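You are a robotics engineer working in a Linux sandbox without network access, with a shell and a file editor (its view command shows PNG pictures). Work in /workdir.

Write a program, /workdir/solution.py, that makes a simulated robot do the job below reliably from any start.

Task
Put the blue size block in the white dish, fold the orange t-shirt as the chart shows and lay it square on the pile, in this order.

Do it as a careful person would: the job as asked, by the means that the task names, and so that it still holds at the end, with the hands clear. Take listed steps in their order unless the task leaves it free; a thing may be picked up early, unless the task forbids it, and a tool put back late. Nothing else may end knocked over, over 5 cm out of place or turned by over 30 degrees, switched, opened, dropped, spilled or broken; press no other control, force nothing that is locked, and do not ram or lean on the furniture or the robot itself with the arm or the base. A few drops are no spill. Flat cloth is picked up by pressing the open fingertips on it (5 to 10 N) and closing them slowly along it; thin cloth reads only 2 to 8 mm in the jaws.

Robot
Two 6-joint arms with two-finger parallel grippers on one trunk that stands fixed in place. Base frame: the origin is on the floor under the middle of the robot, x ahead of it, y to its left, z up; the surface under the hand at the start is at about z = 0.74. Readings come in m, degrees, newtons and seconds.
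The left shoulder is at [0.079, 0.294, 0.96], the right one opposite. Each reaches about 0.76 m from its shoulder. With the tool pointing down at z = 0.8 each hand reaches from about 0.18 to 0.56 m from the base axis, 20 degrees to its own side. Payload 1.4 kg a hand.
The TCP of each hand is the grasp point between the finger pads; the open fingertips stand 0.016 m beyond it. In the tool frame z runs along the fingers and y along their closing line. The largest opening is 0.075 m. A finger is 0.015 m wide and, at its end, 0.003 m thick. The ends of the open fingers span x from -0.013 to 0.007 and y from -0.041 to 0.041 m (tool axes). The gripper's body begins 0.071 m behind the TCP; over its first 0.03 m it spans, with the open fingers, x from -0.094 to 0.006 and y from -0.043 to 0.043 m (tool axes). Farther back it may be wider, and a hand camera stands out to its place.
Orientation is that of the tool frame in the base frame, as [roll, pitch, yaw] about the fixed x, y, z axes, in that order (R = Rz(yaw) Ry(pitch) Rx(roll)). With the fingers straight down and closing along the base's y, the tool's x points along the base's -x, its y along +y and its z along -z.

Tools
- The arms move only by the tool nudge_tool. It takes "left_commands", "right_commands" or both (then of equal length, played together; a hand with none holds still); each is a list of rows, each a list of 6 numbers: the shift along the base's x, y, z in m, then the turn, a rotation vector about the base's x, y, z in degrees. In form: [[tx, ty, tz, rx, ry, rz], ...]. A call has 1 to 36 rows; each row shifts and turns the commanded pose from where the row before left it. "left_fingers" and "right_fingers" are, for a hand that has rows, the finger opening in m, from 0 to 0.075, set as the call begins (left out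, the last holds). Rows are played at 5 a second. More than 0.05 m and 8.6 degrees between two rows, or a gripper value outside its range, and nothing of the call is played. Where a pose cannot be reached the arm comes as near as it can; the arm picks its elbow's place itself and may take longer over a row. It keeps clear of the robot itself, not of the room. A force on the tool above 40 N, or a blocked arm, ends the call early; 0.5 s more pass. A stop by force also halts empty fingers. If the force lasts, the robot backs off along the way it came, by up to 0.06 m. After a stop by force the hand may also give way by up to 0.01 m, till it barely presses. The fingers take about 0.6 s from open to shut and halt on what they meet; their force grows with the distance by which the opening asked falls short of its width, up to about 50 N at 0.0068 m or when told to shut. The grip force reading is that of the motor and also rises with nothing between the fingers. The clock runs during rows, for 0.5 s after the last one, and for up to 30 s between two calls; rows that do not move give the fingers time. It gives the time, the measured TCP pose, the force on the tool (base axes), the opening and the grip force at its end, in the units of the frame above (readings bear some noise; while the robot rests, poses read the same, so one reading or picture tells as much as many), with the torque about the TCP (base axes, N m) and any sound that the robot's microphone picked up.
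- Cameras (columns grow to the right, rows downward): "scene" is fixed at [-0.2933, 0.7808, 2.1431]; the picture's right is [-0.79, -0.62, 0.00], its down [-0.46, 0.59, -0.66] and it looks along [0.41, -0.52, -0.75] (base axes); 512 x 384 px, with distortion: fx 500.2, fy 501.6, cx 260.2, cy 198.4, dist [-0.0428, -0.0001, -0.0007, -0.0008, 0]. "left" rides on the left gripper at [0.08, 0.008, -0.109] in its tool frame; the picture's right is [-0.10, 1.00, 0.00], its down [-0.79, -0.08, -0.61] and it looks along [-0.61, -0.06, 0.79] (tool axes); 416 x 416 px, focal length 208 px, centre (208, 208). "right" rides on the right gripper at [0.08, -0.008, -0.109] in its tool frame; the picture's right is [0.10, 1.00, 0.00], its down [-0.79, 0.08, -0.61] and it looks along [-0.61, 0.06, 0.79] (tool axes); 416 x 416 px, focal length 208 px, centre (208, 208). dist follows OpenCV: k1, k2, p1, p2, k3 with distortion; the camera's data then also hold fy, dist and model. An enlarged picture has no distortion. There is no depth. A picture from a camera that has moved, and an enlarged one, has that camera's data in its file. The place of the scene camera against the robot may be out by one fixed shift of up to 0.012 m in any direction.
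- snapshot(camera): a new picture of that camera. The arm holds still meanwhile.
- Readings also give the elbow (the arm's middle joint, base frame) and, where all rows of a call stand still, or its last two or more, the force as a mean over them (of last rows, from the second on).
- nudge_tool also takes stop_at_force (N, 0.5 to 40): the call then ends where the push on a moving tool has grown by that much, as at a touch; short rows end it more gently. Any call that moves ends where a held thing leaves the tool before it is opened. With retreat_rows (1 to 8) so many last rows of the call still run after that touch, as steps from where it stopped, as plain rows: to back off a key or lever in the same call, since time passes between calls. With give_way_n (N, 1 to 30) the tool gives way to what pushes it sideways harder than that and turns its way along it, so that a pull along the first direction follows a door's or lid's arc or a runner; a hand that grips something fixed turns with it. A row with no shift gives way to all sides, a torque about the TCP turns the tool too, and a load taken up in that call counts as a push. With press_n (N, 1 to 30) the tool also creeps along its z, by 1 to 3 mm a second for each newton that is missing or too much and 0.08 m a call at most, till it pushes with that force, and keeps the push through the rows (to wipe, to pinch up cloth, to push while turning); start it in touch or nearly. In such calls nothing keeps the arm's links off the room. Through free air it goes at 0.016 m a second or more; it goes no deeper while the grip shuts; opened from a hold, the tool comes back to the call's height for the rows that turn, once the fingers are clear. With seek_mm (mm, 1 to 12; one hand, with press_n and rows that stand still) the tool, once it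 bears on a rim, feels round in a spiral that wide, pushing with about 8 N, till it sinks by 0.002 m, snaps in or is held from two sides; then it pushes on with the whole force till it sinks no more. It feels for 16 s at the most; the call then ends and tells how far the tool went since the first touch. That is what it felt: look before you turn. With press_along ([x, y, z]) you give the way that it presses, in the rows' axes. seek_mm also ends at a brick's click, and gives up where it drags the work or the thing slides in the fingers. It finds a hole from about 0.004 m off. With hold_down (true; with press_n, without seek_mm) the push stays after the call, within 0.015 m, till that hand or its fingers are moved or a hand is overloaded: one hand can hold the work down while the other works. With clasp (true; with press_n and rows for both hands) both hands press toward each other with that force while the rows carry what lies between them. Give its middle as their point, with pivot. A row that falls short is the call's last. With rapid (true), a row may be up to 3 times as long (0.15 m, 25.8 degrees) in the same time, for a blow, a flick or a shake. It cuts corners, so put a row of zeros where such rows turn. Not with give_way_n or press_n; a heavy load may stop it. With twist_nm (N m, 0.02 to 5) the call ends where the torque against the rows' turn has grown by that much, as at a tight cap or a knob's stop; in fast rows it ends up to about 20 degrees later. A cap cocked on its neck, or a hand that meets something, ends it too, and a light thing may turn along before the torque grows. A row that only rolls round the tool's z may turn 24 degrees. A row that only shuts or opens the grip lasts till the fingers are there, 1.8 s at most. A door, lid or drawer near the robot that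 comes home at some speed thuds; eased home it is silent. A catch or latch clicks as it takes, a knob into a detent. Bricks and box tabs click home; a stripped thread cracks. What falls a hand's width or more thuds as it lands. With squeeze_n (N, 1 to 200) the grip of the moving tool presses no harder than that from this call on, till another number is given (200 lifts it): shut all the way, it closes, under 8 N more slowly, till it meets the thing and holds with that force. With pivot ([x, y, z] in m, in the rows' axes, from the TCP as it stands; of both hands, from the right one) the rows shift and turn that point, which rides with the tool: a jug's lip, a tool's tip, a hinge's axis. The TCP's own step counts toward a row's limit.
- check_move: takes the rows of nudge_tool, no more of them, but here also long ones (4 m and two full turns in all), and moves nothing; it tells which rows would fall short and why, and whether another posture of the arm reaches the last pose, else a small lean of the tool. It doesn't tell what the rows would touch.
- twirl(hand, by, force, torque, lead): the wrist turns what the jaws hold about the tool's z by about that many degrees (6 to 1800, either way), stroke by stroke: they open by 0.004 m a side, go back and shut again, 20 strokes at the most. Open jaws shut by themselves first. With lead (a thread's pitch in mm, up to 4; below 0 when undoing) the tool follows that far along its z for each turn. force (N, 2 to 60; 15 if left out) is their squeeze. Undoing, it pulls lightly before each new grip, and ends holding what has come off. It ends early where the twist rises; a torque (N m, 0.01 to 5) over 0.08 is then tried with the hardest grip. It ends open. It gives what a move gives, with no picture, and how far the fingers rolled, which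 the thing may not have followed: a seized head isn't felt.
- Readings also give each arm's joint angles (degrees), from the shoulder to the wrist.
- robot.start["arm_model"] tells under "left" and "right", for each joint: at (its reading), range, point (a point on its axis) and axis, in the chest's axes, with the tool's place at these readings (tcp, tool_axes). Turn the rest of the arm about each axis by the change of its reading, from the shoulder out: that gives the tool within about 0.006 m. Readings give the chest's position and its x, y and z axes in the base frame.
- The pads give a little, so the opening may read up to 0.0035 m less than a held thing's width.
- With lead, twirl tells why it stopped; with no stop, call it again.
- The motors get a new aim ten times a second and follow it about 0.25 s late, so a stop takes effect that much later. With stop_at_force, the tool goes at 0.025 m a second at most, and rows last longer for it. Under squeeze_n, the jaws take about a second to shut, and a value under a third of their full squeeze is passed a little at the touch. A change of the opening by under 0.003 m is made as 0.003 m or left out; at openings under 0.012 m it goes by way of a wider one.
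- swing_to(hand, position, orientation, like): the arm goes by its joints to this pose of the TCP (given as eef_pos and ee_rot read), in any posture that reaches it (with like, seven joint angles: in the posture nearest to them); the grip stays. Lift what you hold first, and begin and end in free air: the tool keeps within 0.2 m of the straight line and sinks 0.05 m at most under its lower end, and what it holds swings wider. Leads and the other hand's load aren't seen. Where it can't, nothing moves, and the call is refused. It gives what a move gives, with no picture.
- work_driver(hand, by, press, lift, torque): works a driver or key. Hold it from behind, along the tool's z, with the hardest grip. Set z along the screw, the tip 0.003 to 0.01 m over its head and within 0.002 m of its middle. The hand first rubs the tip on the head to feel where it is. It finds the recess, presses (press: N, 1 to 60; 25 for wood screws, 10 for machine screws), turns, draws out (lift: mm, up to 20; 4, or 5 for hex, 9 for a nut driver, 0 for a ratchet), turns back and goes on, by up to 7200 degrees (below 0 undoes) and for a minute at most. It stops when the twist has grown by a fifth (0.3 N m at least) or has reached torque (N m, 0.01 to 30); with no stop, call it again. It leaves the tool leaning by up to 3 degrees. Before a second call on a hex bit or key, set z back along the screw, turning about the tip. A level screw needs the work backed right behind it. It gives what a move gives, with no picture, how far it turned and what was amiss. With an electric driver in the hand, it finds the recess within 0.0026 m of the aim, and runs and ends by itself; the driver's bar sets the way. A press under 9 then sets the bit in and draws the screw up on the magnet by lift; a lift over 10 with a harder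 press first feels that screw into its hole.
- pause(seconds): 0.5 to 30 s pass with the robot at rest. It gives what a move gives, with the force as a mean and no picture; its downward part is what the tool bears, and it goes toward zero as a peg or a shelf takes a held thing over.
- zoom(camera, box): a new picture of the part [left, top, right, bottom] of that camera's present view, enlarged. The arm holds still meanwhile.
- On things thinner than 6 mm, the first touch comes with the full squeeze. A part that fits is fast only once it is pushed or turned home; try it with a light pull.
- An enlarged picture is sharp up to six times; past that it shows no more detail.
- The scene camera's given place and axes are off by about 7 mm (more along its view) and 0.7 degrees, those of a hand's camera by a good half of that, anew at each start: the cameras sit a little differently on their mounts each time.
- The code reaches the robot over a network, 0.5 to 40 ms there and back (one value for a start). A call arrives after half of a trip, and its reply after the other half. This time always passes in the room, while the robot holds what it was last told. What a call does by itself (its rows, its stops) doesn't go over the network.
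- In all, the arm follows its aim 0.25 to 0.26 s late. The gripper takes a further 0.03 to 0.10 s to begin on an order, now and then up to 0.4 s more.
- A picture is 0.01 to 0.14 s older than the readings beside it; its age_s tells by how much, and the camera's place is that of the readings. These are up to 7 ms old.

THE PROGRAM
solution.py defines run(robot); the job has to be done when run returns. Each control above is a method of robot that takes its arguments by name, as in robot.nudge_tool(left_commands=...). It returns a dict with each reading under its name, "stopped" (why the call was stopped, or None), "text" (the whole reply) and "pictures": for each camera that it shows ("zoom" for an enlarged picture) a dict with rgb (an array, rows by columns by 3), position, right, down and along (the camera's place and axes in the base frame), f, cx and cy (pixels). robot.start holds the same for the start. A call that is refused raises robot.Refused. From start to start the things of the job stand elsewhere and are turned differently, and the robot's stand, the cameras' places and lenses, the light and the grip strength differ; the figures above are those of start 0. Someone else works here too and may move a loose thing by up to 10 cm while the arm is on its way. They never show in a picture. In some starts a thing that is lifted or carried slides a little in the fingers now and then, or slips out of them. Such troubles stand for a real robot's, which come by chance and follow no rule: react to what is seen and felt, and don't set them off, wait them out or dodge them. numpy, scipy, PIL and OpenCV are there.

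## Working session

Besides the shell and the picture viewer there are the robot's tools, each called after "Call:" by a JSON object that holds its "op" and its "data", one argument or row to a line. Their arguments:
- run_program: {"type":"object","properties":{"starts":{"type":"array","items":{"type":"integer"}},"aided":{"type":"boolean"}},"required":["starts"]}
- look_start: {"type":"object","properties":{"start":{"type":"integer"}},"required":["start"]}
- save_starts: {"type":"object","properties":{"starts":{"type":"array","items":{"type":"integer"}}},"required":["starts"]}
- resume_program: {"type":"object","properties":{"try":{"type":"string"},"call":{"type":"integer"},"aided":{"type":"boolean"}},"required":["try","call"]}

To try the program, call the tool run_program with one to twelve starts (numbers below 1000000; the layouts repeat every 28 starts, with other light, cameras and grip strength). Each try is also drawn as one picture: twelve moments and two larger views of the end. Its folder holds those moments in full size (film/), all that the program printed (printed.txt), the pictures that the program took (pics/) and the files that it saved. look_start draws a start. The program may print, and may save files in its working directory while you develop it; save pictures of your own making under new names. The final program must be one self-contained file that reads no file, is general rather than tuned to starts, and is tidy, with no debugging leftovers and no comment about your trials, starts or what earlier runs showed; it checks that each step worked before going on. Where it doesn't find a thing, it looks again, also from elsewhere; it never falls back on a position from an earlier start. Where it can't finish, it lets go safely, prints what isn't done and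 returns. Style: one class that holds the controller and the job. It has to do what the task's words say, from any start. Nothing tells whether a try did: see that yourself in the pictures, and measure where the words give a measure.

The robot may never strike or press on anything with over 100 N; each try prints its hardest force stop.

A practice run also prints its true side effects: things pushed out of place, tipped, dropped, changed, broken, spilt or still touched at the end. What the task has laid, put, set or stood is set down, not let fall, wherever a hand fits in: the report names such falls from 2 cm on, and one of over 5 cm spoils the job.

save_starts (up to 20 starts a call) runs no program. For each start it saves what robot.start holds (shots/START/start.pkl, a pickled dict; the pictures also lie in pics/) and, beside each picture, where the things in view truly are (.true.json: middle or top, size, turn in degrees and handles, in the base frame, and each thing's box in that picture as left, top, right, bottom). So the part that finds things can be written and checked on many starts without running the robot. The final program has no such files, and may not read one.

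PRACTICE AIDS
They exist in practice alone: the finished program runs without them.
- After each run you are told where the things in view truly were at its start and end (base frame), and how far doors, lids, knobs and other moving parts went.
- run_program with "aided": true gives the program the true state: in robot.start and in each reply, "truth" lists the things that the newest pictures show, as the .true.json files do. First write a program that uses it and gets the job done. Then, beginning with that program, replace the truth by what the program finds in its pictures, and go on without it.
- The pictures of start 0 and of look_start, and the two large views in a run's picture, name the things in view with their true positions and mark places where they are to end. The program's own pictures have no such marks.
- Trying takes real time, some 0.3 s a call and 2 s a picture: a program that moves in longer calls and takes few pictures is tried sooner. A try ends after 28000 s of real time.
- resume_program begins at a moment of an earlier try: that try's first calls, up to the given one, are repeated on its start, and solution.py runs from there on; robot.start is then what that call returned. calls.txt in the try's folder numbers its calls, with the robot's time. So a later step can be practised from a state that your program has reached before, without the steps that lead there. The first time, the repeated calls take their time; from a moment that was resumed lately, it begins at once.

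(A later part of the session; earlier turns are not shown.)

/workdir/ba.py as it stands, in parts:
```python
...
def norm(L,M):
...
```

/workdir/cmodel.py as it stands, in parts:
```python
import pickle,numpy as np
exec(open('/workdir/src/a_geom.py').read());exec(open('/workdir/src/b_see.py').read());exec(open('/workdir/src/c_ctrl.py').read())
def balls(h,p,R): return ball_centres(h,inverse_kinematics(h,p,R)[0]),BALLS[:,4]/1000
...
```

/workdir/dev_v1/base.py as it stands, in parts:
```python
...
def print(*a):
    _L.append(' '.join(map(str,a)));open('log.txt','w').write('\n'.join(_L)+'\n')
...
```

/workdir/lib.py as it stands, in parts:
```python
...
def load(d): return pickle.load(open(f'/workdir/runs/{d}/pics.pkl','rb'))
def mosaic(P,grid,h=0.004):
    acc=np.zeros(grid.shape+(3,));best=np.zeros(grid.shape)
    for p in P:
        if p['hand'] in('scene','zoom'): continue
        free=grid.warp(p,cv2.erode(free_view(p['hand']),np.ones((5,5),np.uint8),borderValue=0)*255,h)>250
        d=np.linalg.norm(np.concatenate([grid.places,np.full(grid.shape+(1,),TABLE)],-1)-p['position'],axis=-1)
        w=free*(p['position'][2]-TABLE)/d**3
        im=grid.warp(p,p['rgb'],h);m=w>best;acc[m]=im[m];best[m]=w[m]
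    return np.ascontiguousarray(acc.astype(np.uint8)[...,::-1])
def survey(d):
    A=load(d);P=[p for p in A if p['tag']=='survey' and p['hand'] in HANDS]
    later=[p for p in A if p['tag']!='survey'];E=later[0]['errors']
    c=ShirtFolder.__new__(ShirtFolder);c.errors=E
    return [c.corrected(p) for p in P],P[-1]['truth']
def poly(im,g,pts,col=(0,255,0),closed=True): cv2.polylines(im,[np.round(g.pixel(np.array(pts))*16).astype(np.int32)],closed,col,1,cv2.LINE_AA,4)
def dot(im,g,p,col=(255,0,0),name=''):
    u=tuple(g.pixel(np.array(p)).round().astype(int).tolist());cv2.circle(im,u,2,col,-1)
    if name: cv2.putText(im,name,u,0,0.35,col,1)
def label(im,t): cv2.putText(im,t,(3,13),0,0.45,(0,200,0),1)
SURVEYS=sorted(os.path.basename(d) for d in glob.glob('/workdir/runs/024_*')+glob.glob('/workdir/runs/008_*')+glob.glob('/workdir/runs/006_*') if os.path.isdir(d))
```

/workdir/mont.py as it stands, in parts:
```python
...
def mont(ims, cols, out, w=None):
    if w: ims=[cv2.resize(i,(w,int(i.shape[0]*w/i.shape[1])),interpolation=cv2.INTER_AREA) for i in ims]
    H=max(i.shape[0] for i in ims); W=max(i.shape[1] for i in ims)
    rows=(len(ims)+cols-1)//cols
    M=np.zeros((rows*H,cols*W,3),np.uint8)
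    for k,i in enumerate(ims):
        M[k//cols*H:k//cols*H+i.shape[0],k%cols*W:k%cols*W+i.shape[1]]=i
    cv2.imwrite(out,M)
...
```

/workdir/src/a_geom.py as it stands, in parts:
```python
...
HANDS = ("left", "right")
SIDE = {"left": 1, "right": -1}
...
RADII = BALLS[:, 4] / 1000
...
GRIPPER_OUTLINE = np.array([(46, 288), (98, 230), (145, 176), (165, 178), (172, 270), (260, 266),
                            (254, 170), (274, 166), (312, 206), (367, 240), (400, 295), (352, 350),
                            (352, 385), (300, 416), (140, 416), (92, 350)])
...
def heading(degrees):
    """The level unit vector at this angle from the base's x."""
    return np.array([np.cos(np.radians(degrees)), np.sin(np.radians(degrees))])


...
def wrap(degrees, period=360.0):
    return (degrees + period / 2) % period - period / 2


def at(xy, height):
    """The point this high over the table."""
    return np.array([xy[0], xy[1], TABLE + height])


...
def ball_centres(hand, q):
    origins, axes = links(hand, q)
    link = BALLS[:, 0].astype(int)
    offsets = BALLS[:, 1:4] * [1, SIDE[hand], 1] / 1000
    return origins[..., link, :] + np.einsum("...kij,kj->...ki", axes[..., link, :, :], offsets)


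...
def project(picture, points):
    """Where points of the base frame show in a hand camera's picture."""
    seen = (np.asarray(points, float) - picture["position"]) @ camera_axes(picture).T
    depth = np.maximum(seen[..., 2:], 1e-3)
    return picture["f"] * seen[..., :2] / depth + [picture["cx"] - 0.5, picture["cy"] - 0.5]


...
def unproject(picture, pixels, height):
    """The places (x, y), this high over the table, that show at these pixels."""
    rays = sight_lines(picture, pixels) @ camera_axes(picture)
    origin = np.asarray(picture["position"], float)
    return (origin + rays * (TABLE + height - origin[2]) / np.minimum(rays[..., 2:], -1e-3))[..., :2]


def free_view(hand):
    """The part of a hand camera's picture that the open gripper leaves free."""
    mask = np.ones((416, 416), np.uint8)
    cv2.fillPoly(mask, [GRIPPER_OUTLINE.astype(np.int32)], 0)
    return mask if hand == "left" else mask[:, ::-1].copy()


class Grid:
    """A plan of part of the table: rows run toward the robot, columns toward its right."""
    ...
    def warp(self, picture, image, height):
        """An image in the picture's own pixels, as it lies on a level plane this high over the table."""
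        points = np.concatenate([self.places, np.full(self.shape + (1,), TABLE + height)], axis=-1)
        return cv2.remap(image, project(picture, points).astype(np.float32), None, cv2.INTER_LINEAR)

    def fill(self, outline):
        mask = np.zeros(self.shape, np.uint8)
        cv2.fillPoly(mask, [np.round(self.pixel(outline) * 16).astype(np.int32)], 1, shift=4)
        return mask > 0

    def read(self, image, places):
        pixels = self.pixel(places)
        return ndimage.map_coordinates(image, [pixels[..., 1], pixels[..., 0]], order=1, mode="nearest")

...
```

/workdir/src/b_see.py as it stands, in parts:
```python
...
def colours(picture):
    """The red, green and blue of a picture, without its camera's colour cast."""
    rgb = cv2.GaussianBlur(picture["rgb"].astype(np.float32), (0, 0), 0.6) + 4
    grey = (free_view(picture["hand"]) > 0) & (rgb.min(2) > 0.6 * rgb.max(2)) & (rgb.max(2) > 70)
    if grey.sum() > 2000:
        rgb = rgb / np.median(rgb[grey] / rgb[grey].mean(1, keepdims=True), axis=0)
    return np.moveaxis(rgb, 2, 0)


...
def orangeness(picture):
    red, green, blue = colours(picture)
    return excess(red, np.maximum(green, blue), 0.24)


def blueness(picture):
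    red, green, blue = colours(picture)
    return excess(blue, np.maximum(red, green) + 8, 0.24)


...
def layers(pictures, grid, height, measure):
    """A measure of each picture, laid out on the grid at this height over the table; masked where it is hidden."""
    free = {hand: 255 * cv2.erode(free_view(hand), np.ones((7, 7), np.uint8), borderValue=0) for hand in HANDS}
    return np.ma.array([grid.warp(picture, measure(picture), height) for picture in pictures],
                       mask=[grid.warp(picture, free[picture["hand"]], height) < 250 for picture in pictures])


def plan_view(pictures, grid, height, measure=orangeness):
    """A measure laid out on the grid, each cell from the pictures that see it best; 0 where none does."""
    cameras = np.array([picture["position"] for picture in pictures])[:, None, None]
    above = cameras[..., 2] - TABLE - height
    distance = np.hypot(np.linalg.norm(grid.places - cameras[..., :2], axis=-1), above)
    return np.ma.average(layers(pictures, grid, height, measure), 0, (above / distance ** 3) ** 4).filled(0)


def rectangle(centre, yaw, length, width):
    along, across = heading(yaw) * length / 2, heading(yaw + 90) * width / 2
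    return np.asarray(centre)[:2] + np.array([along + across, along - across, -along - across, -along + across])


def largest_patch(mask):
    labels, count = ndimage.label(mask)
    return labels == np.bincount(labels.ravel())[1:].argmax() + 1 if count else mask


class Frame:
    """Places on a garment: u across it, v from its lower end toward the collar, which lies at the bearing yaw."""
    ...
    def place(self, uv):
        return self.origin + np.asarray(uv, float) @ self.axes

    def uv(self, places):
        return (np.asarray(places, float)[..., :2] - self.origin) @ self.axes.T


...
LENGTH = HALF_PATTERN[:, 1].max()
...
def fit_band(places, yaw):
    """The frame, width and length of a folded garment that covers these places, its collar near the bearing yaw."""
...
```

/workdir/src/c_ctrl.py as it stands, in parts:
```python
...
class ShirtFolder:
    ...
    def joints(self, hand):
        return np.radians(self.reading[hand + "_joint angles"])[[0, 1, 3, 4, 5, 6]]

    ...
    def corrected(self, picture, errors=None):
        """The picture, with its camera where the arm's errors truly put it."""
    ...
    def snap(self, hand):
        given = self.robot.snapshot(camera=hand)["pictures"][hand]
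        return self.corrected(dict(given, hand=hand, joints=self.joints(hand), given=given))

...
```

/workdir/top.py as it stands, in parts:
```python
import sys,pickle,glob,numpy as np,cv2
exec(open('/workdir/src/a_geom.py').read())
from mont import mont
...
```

```bash
cd /workdir && cut -c1-230 runs/023_start2/log.txt | head -24; sed -n 1,200p runs/008_start0/log.txt | cut -c1-200 | grep -E "S1|hang|tip|H1|lay|stretch|over|lift"
```

```text
edge 0.27 ye -0.05443322880312987
#96 t152.0 rt2 hem | l [0.48  0.003 0.84 ] e[2 0 1] gap51.9  y-33 l12 t3 | r [ 0.343 -0.032  0.841] e[-3  0  1] gap51.9  y-22 l13 t15 
#97 t154.6 rt17 hem | l [ 0.48  -0.     0.743] e[ 2 -2  6] gap51.9  y-33 l10 t3 | r [0.345 0.009 0.749] e[-1  1 12] gap51.9  y-22 l14 t15 
#98 t157.0 rt36 hem | l [0.482 0.001 0.744] e[ 3 -1  7] gap4.1  y-33 l10 t4 | r [0.35  0.015 0.746] e[4 6 9] gap4.1  y-22 l14 t16 
#99 t159.8 rt56 hem | l [ 0.472 -0.147  0.909] e[-1  2 -6] gap4.1  y-36 l36 t-5 | r [ 0.335 -0.141  0.914] e[-1  1 -1] gap4.1  y-23 l19 t18 
    halfup truth [[0.423, -0.138, 0.922], [0.403, -0.129, 0.925], [0.336, 0.139, 0.753], [0.393, 0.144, 0.766], [0.406, 0.22, 0.742]] 0.41
#102 t163.9 rt132 half | l [0.49  0.164 0.772] e[ 0 -3  4] gap4.1  y-33 l10 t4 | r [0.354 0.175 0.773] e[2 0 5] gap4.1  y-22 l14 t15 
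#103 t166.3 rt170 half | l [0.494 0.222 0.855] e[ 2  0 -3] gap20.0  y-33 l9 t4 | r [0.358 0.231 0.856] e[ 3  1 -2] gap20.3  y-21 l15 t22 
#104 t169.3 rt173 packet | l [0.235 0.104 1.034] e[5 0 0] gap74.8  y0 l5 t-6 | r [ 0.251 -0.276  0.981] e[ 1  3 -3] gap75.1  y30 l0 t0 
#107 t171.0 rt177 packet | l [0.42  0.143 1.023] e[ 0 -2 -1] gap74.8  y1 l11 t-5 | r [ 0.251 -0.276  0.981] e[ 1  3 -3] gap75.1  y30 l0 t0 
#109 t172.7 rt179 packet | l [0.322 0.283 1.033] e[ 2 -2 -1] gap74.8  y0 l8 t-1 | r [ 0.251 -0.276  0.981] e[ 1  4 -3] gap75.1  y30 l0 t0 
    packet truth [[0.439, 0.221, 0.745], [0.399, 0.2, 0.743], [0.335, 0.142, 0.749], [0.393, 0.152, 0.756], [0.407, 0.222, 0.742]] 0.28
band [ 0.402 -0.015] 86.0395704158244 0.2167274109733554 0.24487547650132668
#112 t175.2 rt184 fold | l [ 0.481 -0.004  0.841] e[0 0 1] gap47.8  y-44 l13 t6 | r [ 0.323 -0.034  0.842] e[-2  0  1] gap48.1  y6 l22 t12 
#113 t177.8 rt193 fold | l [ 0.482 -0.006  0.746] e[ 2 -1  9] gap47.8  y-45 l9 t6 | r [0.327 0.01  0.749] e[ 1  4 12] gap48.1  y6 l23 t13 
#114 t183.9 rt257 fold | l [ 0.486 -0.004  0.747] e[ 5  0 10] gap5.2  y-45 l10 t7 | r [0.336 0.018 0.75 ] e[10 11 13] gap7.0  y6 l25 t14 
#115 t187.6 rt284 lift | l [0.48  0.038 1.034] e[-3 -2 -6] gap5.2  y-46 l29 t3 | r [0.332 0.05  1.04 ] e[3 0 0] gap7.0  y4 l31 t13 
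    lift truth [[0.438, 0.066, 0.834], [0.386, 0.071, 0.844], [0.325, 0.054, 0.901], [0.382, 0.057, 0.894], [0.386, 0.039, 0.811]]
#118 t192.6 rt357 turn | l [ 0.572 -0.117  1.038] e[-3 -5 -2] gap4.9  y35 l24 t-50 | r [ 0.553 -0.26   1.04 ] e[-3  7  1] gap6.7  y55 l18 t-19 
    turn truth [[0.511, -0.155, 0.834], [0.541, -0.207, 0.841], [0.546, -0.266, 0.9], [0.55, -0.207, 0.891], [0.554, -0.206, 0.818]]
#121 t195.4 rt428 lay | l [ 0.436 -0.103  0.921] e[ 4 -8  6] gap4.6  y31 l4 t-18 | r [ 0.414 -0.245  0.915] e[1 4 0] gap6.7  y53 l1 t1 
    lay truth [[0.467, -0.125, 0.783], [0.481, -0.203, 0.785], [0.437, -0.258, 0.798], [0.437, -0.176, 0.79], [0.525, -0.201, 0.783]]
#124 t197.7 rt491 lay | l [ 0.362 -0.094  0.804] e[ 7 -9  4] gap4.6  y28 l-1 t-3 | r [ 0.34  -0.236  0.805] e[4 4 5] gap6.7  y53 l3 t1 
    lay truth [[0.466, -0.119, 0.783], [0.477, -0.2, 0.786], [0.431, -0.255, 0.797], [0.434, -0.177, 0.797], [0.511, -0.195, 0.783]]
#25 t28.8 rt46 S1 | l [0.305 0.447 1.019] e[ 1  0 -1] gap75.0 g0 | r [ 0.251 -0.279  1.   ] e[ 1  1 -1] gap75.0 g0 
#26 t31.9 rt55 S1 | l [0.298 0.272 0.758] e[2 0 8] gap35.1 g0 | r [ 0.251 -0.279  0.999] e[ 1  1 -1] gap75.0 g0 
#27 t33.9 rt69 S1 | l [0.297 0.272 0.758] e[1 0 7] gap2.9 g50 | r [ 0.251 -0.279  1.   ] e[ 1  1 -1] gap75.0 g0  left_mean force: [-0.21, 0.22, 9.17] right_mean force: [0.29, -0.12, 0.31]
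#28 t39.4 rt115 hang | l [0.381 0.025 1.343] e[ 1  4 -7] gap2.9 g50 | r [ 0.251 -0.279  1.   ] e[ 1  1 -1] gap75.0 g0  left_mean force: [0.28, 0.55, 0.25] right_mean force: [0.23, 0.03, -0.02]
#29 t44.2 rt155 tip | l [0.379 0.578 0.94 ] e[-1 -2  0] gap2.7 g50 | r [0.361 0.119 0.961] e[ 1 -1  1] gap75.0 g0 
    tip truth [[0.371, 0.373, 0.741], [0.344, 0.11, 0.742], [0.425, 0.231, 0.742], [0.354, 0.582, 0.925], [0.442, 0.463, 0.741]] 0.34
tip [0.349 0.117] 77.26818975053699
#32 t47.1 rt181 tip | l [0.379 0.578 0.94 ] e[-1 -2  0] gap2.7 g50 | r [0.355 0.14  0.762] e[ 0  1 12] gap35.1 g0 
#33 t48.3 rt191 tip | l [0.379 0.578 0.94 ] e[-1 -2  0] gap2.7 g50 | r [0.355 0.142 0.763] e[2 3 8] gap1.9 g50  left_mean force: [-2.29, -2.17, -0.89] right_mean force: [-2.01, -2.78, 1.59]
#34 t51.1 rt246 stretch | l [0.301 0.714 1.115] e[ 3 -6 -6] gap2.7 g50 | r [0.283 0.193 1.116] e[ 2  2 -4] gap1.9 g50 
    stretch truth [[0.261, 0.432, 0.883], [0.266, 0.207, 1.068], [0.315, 0.354, 0.795], [0.277, 0.719, 1.091], [0.32, 0.619, 0.884]] 0.18
#36 t52.6 rt264 lay | l [0.241 0.771 1.086] e[ 2 -6 -4] gap2.7 g50 | r [0.222 0.26  1.091] e[ 2 -1  1] gap1.9 g50 
#37 t56.6 rt315 lay | l [0.674 0.493 0.778] e[-2 -2 -2] gap2.5 g50 | r [0.333 0.116 0.784] e[3 5 4] gap1.9 g50 
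#38 t58.8 rt330 lay | l [0.675 0.494 0.897] e[-1  0 -3] gap74.5 g0 | r [0.33  0.11  0.899] e[ 0  0 -1] gap75.0 g0 
#45 t67.4 rt345 H1 | l [0.35  0.404 0.76 ] e[1 1 3] gap29.8 g0 | r [ 0.253 -0.25   1.   ] e[3 0 0] gap75.0 g0 
#46 t68.7 rt362 H1 | l [0.351 0.404 0.76 ] e[2 2 3] gap2.7 g50 | r [ 0.253 -0.25   1.   ] e[3 0 0] gap75.0 g0  left_mean force: [-0.04, 0.08, 3.04] right_mean force: [1.23, 0.67, 0.57]
#47 t72.9 rt386 lift | l [0.369 0.382 0.826] e[-2  0 -4] gap2.7 g50 | r [0.382 0.202 0.904] e[ 3 -1  4] gap75.0 g0 
    lift truth [[0.354, 0.399, 0.819], [0.311, 0.137, 0.744], [0.24, 0.412, 0.741], [0.672, 0.51, 0.761], [0.48, 0.551, 0.745]] 0.6
#50 t77.6 rt419 over | l [0.618 0.146 0.775] e[-3  2  0] gap2.7 g50 | r [ 0.25  -0.248  1.001] e[1 2 2] gap75.0 g0 
#51 t79.5 rt427 over | l [0.623 0.143 0.898] e[ 2  0 -3] gap74.8 g0 | r [ 0.25  -0.248  1.001] e[1 2 1] gap75.0 g0 
```

```bash
cd /workdir
python3 - <<'EOF'
import re
s=open('src/a_geom.py').read()
s=s.replace('''def free_view(hand):
    """The part of a hand camera's picture that the open gripper leaves free."""
    mask = np.ones((416, 416), np.uint8)
    cv2.fillPoly(mask, [GRIPPER_OUTLINE.astype(np.int32)], 0)
    return mask if hand == "left" else mask[:, ::-1].copy()
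''','''def free_view(picture):
    """The part of a hand camera's picture that is hidden neither by its gripper nor by the other arm."""
    mask = np.ones((416, 416), np.uint8)
    cv2.fillPoly(mask, [GRIPPER_OUTLINE.astype(np.int32)], 0)
    mask = mask[:, ::SIDE[picture["hand"]]].copy()
    for centre, radius in zip(picture.get("other_arm", []), RADII + 0.008):
        depth = (centre - picture["position"]) @ picture["along"]
        if depth > 1.5 * radius:
            spread = picture["f"] * radius * np.linalg.norm(centre - picture["position"]) / depth ** 2
            cv2.circle(mask, project(picture, centre).astype(int).tolist(), int(spread), 0, -1)
    return mask
''')
s=s.replace('free_view(picture["hand"])','free_view(picture)')
open('src/a_geom.py','w').write(s.rstrip()+'\n')
s=open('src/b_see.py').read()
s=s.replace('free_view(picture["hand"])','free_view(picture)')
s=s.replace('''    free = {hand: 255 * cv2.erode(free_view(hand), np.ones((7, 7), np.uint8), borderValue=0) for hand in HANDS}
    return np.ma.array([grid.warp(picture, measure(picture), height) for picture in pictures],
                       mask=[grid.warp(picture, free[picture["hand"]], height) < 250 for picture in pictures])
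''','''    free = [255 * cv2.erode(free_view(picture), np.ones((7, 7), np.uint8), borderValue=0) for picture in pictures]
    return np.ma.array([grid.warp(picture, measure(picture), height) for picture in pictures],
                       mask=[grid.warp(picture, view, height) < 250 for picture, view in zip(pictures, free)])
''')
open('src/b_see.py','w').write(s.rstrip()+'\n')
s=open('lib.py').read().replace("free_view(p['hand'])","free_view(p)");open('lib.py','w').write(s)
s=open('src/c_ctrl.py').read()
s=s.replace('''        return self.corrected(dict(given, hand=hand, joints=self.joints(hand), given=given))''','''        other = HANDS[hand == "left"]
        other_arm = ball_centres(other, self.joints(other) + self.errors[other][:6]) + self.shifts[other]
        return self.corrected(dict(given, hand=hand, joints=self.joints(hand), given=given, other_arm=other_arm))''')
open('src/c_ctrl.py','w').write('\n\n'+s)
EOF
cat > src/b_things.py <<'EOF'


def mean_over(image, grid, outline):
    """For each cell, the image's mean over an outline that is given from that cell."""
    reach = grid.step * np.ceil(np.abs(outline).max() / grid.step + 1)
    kernel = Grid((-reach - grid.step, reach), (-reach - grid.step, reach), grid.step).fill(outline).astype(np.float32)
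    return cv2.filter2D(image.astype(np.float32), -1, kernel / kernel.sum(), borderType=cv2.BORDER_CONSTANT)


def best_frame(grid, score, yaws):
    """The frame in which a score, given for all cells at each yaw, is highest; and that score."""
    for _ in range(2):
        scores = np.array([score(yaw) for yaw in yaws])
        k, row, column = np.unravel_index(scores.argmax(), scores.shape)
        frame = Frame(grid.places[row, column], yaws[k])
        yaws = frame.yaw + np.arange(-4, 4.1)
    return frame, scores.max()


def around(place, reach, step=0.002):
    return Grid((place[0] - reach, place[0] + reach), (place[1] - reach, place[1] + reach), step)


WORK_PLACE = Grid((0.12, 0.85), (-0.5, 0.7), 0.002)
BLOCK = np.array([0.034, 0.06, 0.02])           # the size of each thing: ahead, across and up
DISH = np.array([0.082, 0.117, 0.022])
PILE = np.array([0.232, 0.196, 0.041])
CUFF = 0.095


def find_table_edge(pictures):
    """The x from which on the table is free, or None."""
    grid = Grid((0.05, 0.4), (-0.25, 0.4), 0.002)
    shades = layers(pictures, grid, 0, brightness)
    steps = np.ma.median(np.ma.median(np.abs(shades[:, 2:] - shades[:, :-2]), 0), 1).filled(0)
    return grid.places[1 + np.argmax(steps > 0.5 * steps.max()), 0, 0] if steps.max() > 0.06 else None


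def find_pile(pictures, grid=WORK_PLACE):
    """The middle of the pile and the bearing of its collars, or None."""
    coloured = layers(pictures, grid, 0.032, lambda picture: cv2.morphologyEx(
        orangeness(picture) + blueness(picture), cv2.MORPH_CLOSE, np.ones((5, 5))))
    solid = ndimage.binary_fill_holes(ndimage.binary_closing(coloured.min(0).filled(0) > 0.5, iterations=3))

    def score(yaw):
        inner, outer = (mean_over(solid, grid, rectangle((0, 0), yaw, *PILE[:2] + more)) for more in (-0.02, 0.02))
        return inner - 0.35 * outer

    pile, _ = best_frame(grid, score, np.arange(-48, 49, 6))
    if solid[grid.fill(rectangle(pile.origin, pile.yaw, *PILE[:2]))].mean() < 0.8:
        return None
    solid &= grid.fill(rectangle(pile.origin, pile.yaw, *PILE[:2] + 0.024))
    frame, _, length = fit_band(grid.places[solid], pile.yaw)
    return Frame(frame.place([0, PILE[0] / 2]), frame.yaw)


def find_dish(pictures, grid=WORK_PLACE):
    """The frame of the dish, or None. Its rim shows as a bright line on all four sides."""
    shades = layers(pictures, grid, DISH[2] - 0.002, brightness).filled(np.nan)
    ridges = ndimage.gaussian_filter(shades, (0, 0.8, 0.8)) - ndimage.gaussian_filter(shades, (0, 2, 2), truncate=2.5)
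    ridge = np.tanh(np.ma.median(np.ma.masked_invalid(ridges), 0).filled(0) / 0.03)

    def score(yaw):
        sides = [mean_over(ridge, grid, rectangle(heading(yaw + 90 * k) * DISH[k % 2] / 2, yaw + 90 * k,
                                                  0.002, DISH[1 - k % 2] - 0.015)) for k in range(4)]
        floor = mean_over(np.abs(ridge), grid, rectangle((0, 0), yaw, *DISH[:2] - 0.03))
        return (np.min(sides, 0) + np.mean(sides, 0) - floor) / 2

    dish, sureness = best_frame(grid, score, np.arange(-90, 90, 6))
    find_dish.s=sureness
    return dish if sureness > 0.15 else None


def blue_patch(picture):
    """The pixels of the block's outline in a picture, or None where it isn't seen whole."""
    free = cv2.erode(free_view(picture), np.ones((5, 5), np.uint8), borderValue=0)
    patch = largest_patch(cv2.morphologyEx((blueness(picture) > 0.5) * free, cv2.MORPH_CLOSE, np.ones((3, 3))) > 0)
    if patch.sum() < 60 or (ndimage.binary_dilation(patch, iterations=2) > free).any():
        return None
    return cv2.convexHull(np.argwhere(patch)[:, ::-1].astype(np.int32))[:, 0]


def find_block(pictures, supports):
    """The frame of the block and which of these heights it stands on, or None."""
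    sights = [(picture, patch) for picture in pictures for patch in [blue_patch(picture)] if patch is not None]
    if not sights:
        return None
    ways = heading(np.arange(0, 360, 22.5))

    def misses(x, support):
        corners = [at(xy, support + up) for xy in rectangle(x, x[2], *BLOCK[:2]) for up in (0, BLOCK[2])]
        return np.concatenate([(project(picture, corners) @ ways).max(0) - (patch @ ways).max(0) - 0.5
                               for picture, patch in sights])

    fits = []
    for support in supports:
        middle = np.median([unproject(picture, patch.mean(0), support + 0.01) for picture, patch in sights], axis=0)
        fits += [(least_squares(misses, [*middle, yaw], args=[support], loss="cauchy", f_scale=2, x_scale=[1, 1, 2000]),
                  support) for yaw in (-60, 0, 60)]
    fit, support = min(fits, key=lambda pair: pair[0].cost)
    find_block.s=np.median(np.abs(fit.fun)),len(sights)
    return (Frame(fit.x[:2], wrap(fit.x[2], 180)), support) if np.median(np.abs(fit.fun)) < 4 else None


def find_cloth(pictures, pile, height=0.004):
    """The cells of the work place that the shirt covers."""
    box = np.array([at(xy, up) for xy in rectangle(pile.origin, pile.yaw, *PILE[:2] + 0.03) for up in (0, PILE[2])])

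    def beside_pile(picture):
        orange = orangeness(picture)
        if ((box - picture["position"]) @ picture["along"]).min() > 0.02:
            cv2.fillConvexPoly(orange, cv2.convexHull(project(picture, box).astype(np.int32)), 0)
        return orange

    cloth = (plan_view(pictures, WORK_PLACE, height, beside_pile) > 0.5) & ~WORK_PLACE.fill(box[::2])
    cloth[:, WORK_PLACE.places[0, :, 1] < pile.origin[1] - 0.1] = False
    return ndimage.binary_fill_holes(largest_patch(ndimage.binary_opening(cloth, np.ones((7, 7)))))


def find_cuff(cloth):
    """The frame of a sleeve that sticks out of the heap, from the middle of its cuff inward, or None."""
    if not cloth.any():
        return None
    grid = around(WORK_PLACE.places[cloth].mean(0), 0.25)
    cloth = WORK_PLACE.read(cloth.astype(np.float32), grid.places)

    def score(yaw):
        def share(u, v, width, length):
            return mean_over(cloth, grid, rectangle(Frame((0, 0), yaw).place([u, v]), yaw, length, width))

        beside = share(-CUFF / 2 - 0.012, 0.02, 0.016, 0.04) + share(CUFF / 2 + 0.012, 0.02, 0.016, 0.04)
        return share(0, 0.02, CUFF - 0.006, 0.04) - share(0, -0.008, CUFF, 0.016) - beside / 2

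    cuff, sureness = best_frame(grid, score, np.arange(-180, 180, 8))
    find_cuff.s=sureness
    return cuff if sureness > 0.75 else None
EOF
cat > t2.py <<'EOF'
from lib import *
import time
for d in SURVEYS[:8]+SURVEYS[12:]:
    P,T=survey(d);t0=time.time()
    F=find_pile(P);t1=time.time();D=find_dish(P);t2=time.time();B,h=find_block(P,(0.041,0.002));t3=time.time();C=find_cuff(find_cloth(P,F))
    e=lambda F,k,o: f"{((F.origin-T[k]['centre'][:2])*1000).round().astype(int)} {wrap(F.yaw-T[k]['yaw']-o,180):.1f}" if F else None
    print(d[9:].ljust(2),'pile',e(F,'pile',90),'dish',e(D,'white dish',90),f'{find_dish.s:.2f}','block',e(B,'blue size block',90),h,f'{find_block.s[0]:.1f}',f'cuff {find_cuff.s:.2f}',C and C.uv(T['orange t-shirt']['own_corners'][3]),C and C.yaw,find_table_edge(P).round(3),f'{time.time()-t0:.0f}s')
EOF
python3 t2.py
```

```text
0  pile [-2 -1] -0.7 dish [-8 -1] -2.0 0.55 block [-4  1] -1.9 0.041 1.8 cuff 0.94 [-0.048  0.014] -6.0 0.154 11s
10 pile [-3 -1] -1.0 dish [-4  0] -1.0 0.66 block [-2  1] -1.0 0.041 1.3 cuff 0.93 [-0.054  0.018] -29.0 0.172 13s
15 pile [-3  1] -1.8 dish [-2  2] 0.0 0.64 block [-3  3] 0.8 0.041 1.1 cuff 0.92 [-0.053  0.015] -16.0 0.172 14s
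16 pile [0 2] -1.4 dish [-6  6] 0.0 0.55 block [-1  4] -0.8 0.041 2.2 cuff 0.93 [-0.049  0.013] -37.0 0.174 13s
2  pile [-3  1] -1.1 dish [-8  5] -3.0 0.35 block [-1  2] 0.2 0.041 1.6 cuff 0.93 [-0.052  0.015] -40.0 0.272 17s
4  pile [-2 -5] -0.4 dish [-4 -2] 1.0 0.65 block [-1 -3] 1.7 0.041 1.8 cuff 0.94 [-0.051  0.015] -40.0 0.158 14s
6  pile [-2 -4] -0.1 dish [-5  1] -1.0 0.57 block [-3 -1] -0.1 0.041 1.6 cuff 0.93 [-0.051  0.018] -23.0 0.222 12s
9  pile [-1 -4] -0.3 dish [-6 -1] 0.0 0.38 block [-1 -2] 0.3 0.041 1.6 cuff 0.91 [-0.052  0.018] -10.0 0.222 17s
1  pile [-2  1] -1.6 dish [0 4] 0.0 0.68 block [0 4] -6.4 0.041 1.2 cuff 0.91 [-0.05   0.015] -18.0 0.158 11s
11 pile [-2  1] -0.5 dish [0 6] -1.0 0.52 block [0 2] 1.8 0.041 1.3 cuff 0.93 [-0.052  0.019] 6.0 0.172 8s
12 pile [-4  0] -0.1 dish [-2  3] -1.0 0.73 block [-1  1] 2.1 0.041 1.6 cuff 0.93 [-0.051  0.017] -10.0 0.156 9s
13 pile [1 0] -0.7 dish [2 2] 1.0 0.60 block [2 1] -2.4 0.041 1.2 cuff 0.95 [-0.053  0.014] -29.0 0.158 8s
14 pile [-5 -1] -0.9 dish [-10   1] -3.0 0.45 block [-4  0] 1.6 0.041 2.0 cuff 0.93 [-0.051  0.017] -37.0 0.17 8s
17 pile [-5  0] -0.8 dish [-7  1] 1.0 0.55 block [-4  1] -0.1 0.041 1.5 cuff 0.93 [-0.052  0.018] -16.0 0.17 7s
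18 pile [-2  1] -0.4 dish [-6  5] 1.0 0.43 block [-1  1] 2.0 0.041 1.6 cuff 0.93 [-0.051  0.016] 6.0 0.274 7s
19 pile [-3 -2] -0.1 dish [-7  4] 3.0 0.53 block [-1 -2] 0.3 0.041 1.6 cuff 0.96 [-0.051  0.015] -29.0 0.222 13s
3  pile [-2 -1] -0.3 dish [-5  2] -1.0 0.46 block [-1  0] -0.6 0.041 1.6 cuff 0.93 [-0.053  0.018] -29.0 0.172 12s
5  pile [ 2 -3] 0.6 dish [-4  3] 1.0 0.64 block [1 0] -3.3 0.041 1.4 cuff 0.93 [-0.054  0.02 ] -6.0 0.158 13s
7  pile [ 1 -1] 0.9 dish [-8  1] 0.0 0.32 block [1 1] 1.4 0.041 2.3 cuff 0.92 [-0.052  0.013] -18.0 0.224 10s
8  pile [-3 -1] -0.7 dish [-2  0] 0.0 0.61 block [-3  0] -0.8 0.041 1.7 cuff 0.95 [-0.052  0.013] -44.0 0.172 10s
```

```bash
cd /workdir && cat > t3.py <<'EOF'
"""t3.py out step cols run:tags[:h] ... top views centred on the shirt"""
from lib import *
out,step,cols=sys.argv[1],float(sys.argv[2]),int(sys.argv[3]);ims=[]
for a in sys.argv[4:]:
    r,tags,*h=a.split(':');h=float(h[0]) if h else 0.005
    for d in sorted(glob.glob(f'runs/{r}' if 'start' in r else f'runs/{r}_*')):
      if not os.path.exists(d+'/pics.pkl'): continue
      A=load(d[5:])
      for tag in tags.split(','):
        P=[p for p in A if p['tag']==tag and p['hand'] in HANDS]
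        if not P: continue
        P=[p for p in P if p['call']>P[-1]['call']-8]
        T=P[-1]['truth'];t=T.get('orange t-shirt')
        if h>0.03: c=find_pile(P).origin if 'pile' not in T else T['pile']['centre'];g=Grid((c[0]-.17,c[0]+.17),(c[1]-.16,c[1]+.16),step)
        else:
            m=largest_patch(ndimage.binary_opening((plan_view(P,WORK_PLACE,h)>0.5)&(WORK_PLACE.places[...,1]>-0.02),np.ones((9,9))));c=WORK_PLACE.places[m].mean(0) if m.any() else (0.45,0.2)
            rx,ry={'strip':(.15,.29),'packet':(.15,.18),'one':(.24,.29)}.get(tag,(.3,.3));g=Grid((c[0]-rx,c[0]+rx),(c[1]-ry,c[1]+ry),step)
        im=mosaic(P,g,h)
        if h>0.03 and 'pile' in T: poly(im,g,rectangle(c,T['pile']['yaw'],0.215,0.244))
        if t:
            for n,q in zip(['H1','H2','S2','S1','N'],t['own_corners']+[t['neck']]): dot(im,g,q,name=n)
        label(im,d[5:]+' '+tag);ims.append(im)
mont(ims,cols,out)
EOF
python3 t3.py v/a.png 0.0014 3 022_start2:flat,one,strip; cat mont.py
```

```text
import sys, cv2, numpy as np
def mont(ims, cols, out, w=None):
    if w: ims=[cv2.resize(i,(w,int(i.shape[0]*w/i.shape[1])),interpolation=cv2.INTER_AREA) for i in ims]
    H=max(i.shape[0] for i in ims); W=max(i.shape[1] for i in ims)
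    rows=(len(ims)+cols-1)//cols
    M=np.zeros((rows*H,cols*W,3),np.uint8)
    for k,i in enumerate(ims):
        M[k//cols*H:k//cols*H+i.shape[0],k%cols*W:k%cols*W+i.shape[1]]=i
    cv2.imwrite(out,M)
if __name__=='__main__':
    out,cols,w=sys.argv[1],int(sys.argv[2]),int(sys.argv[3])
    mont([cv2.imread(f) for f in sys.argv[4:]],cols,out,w or None)
```

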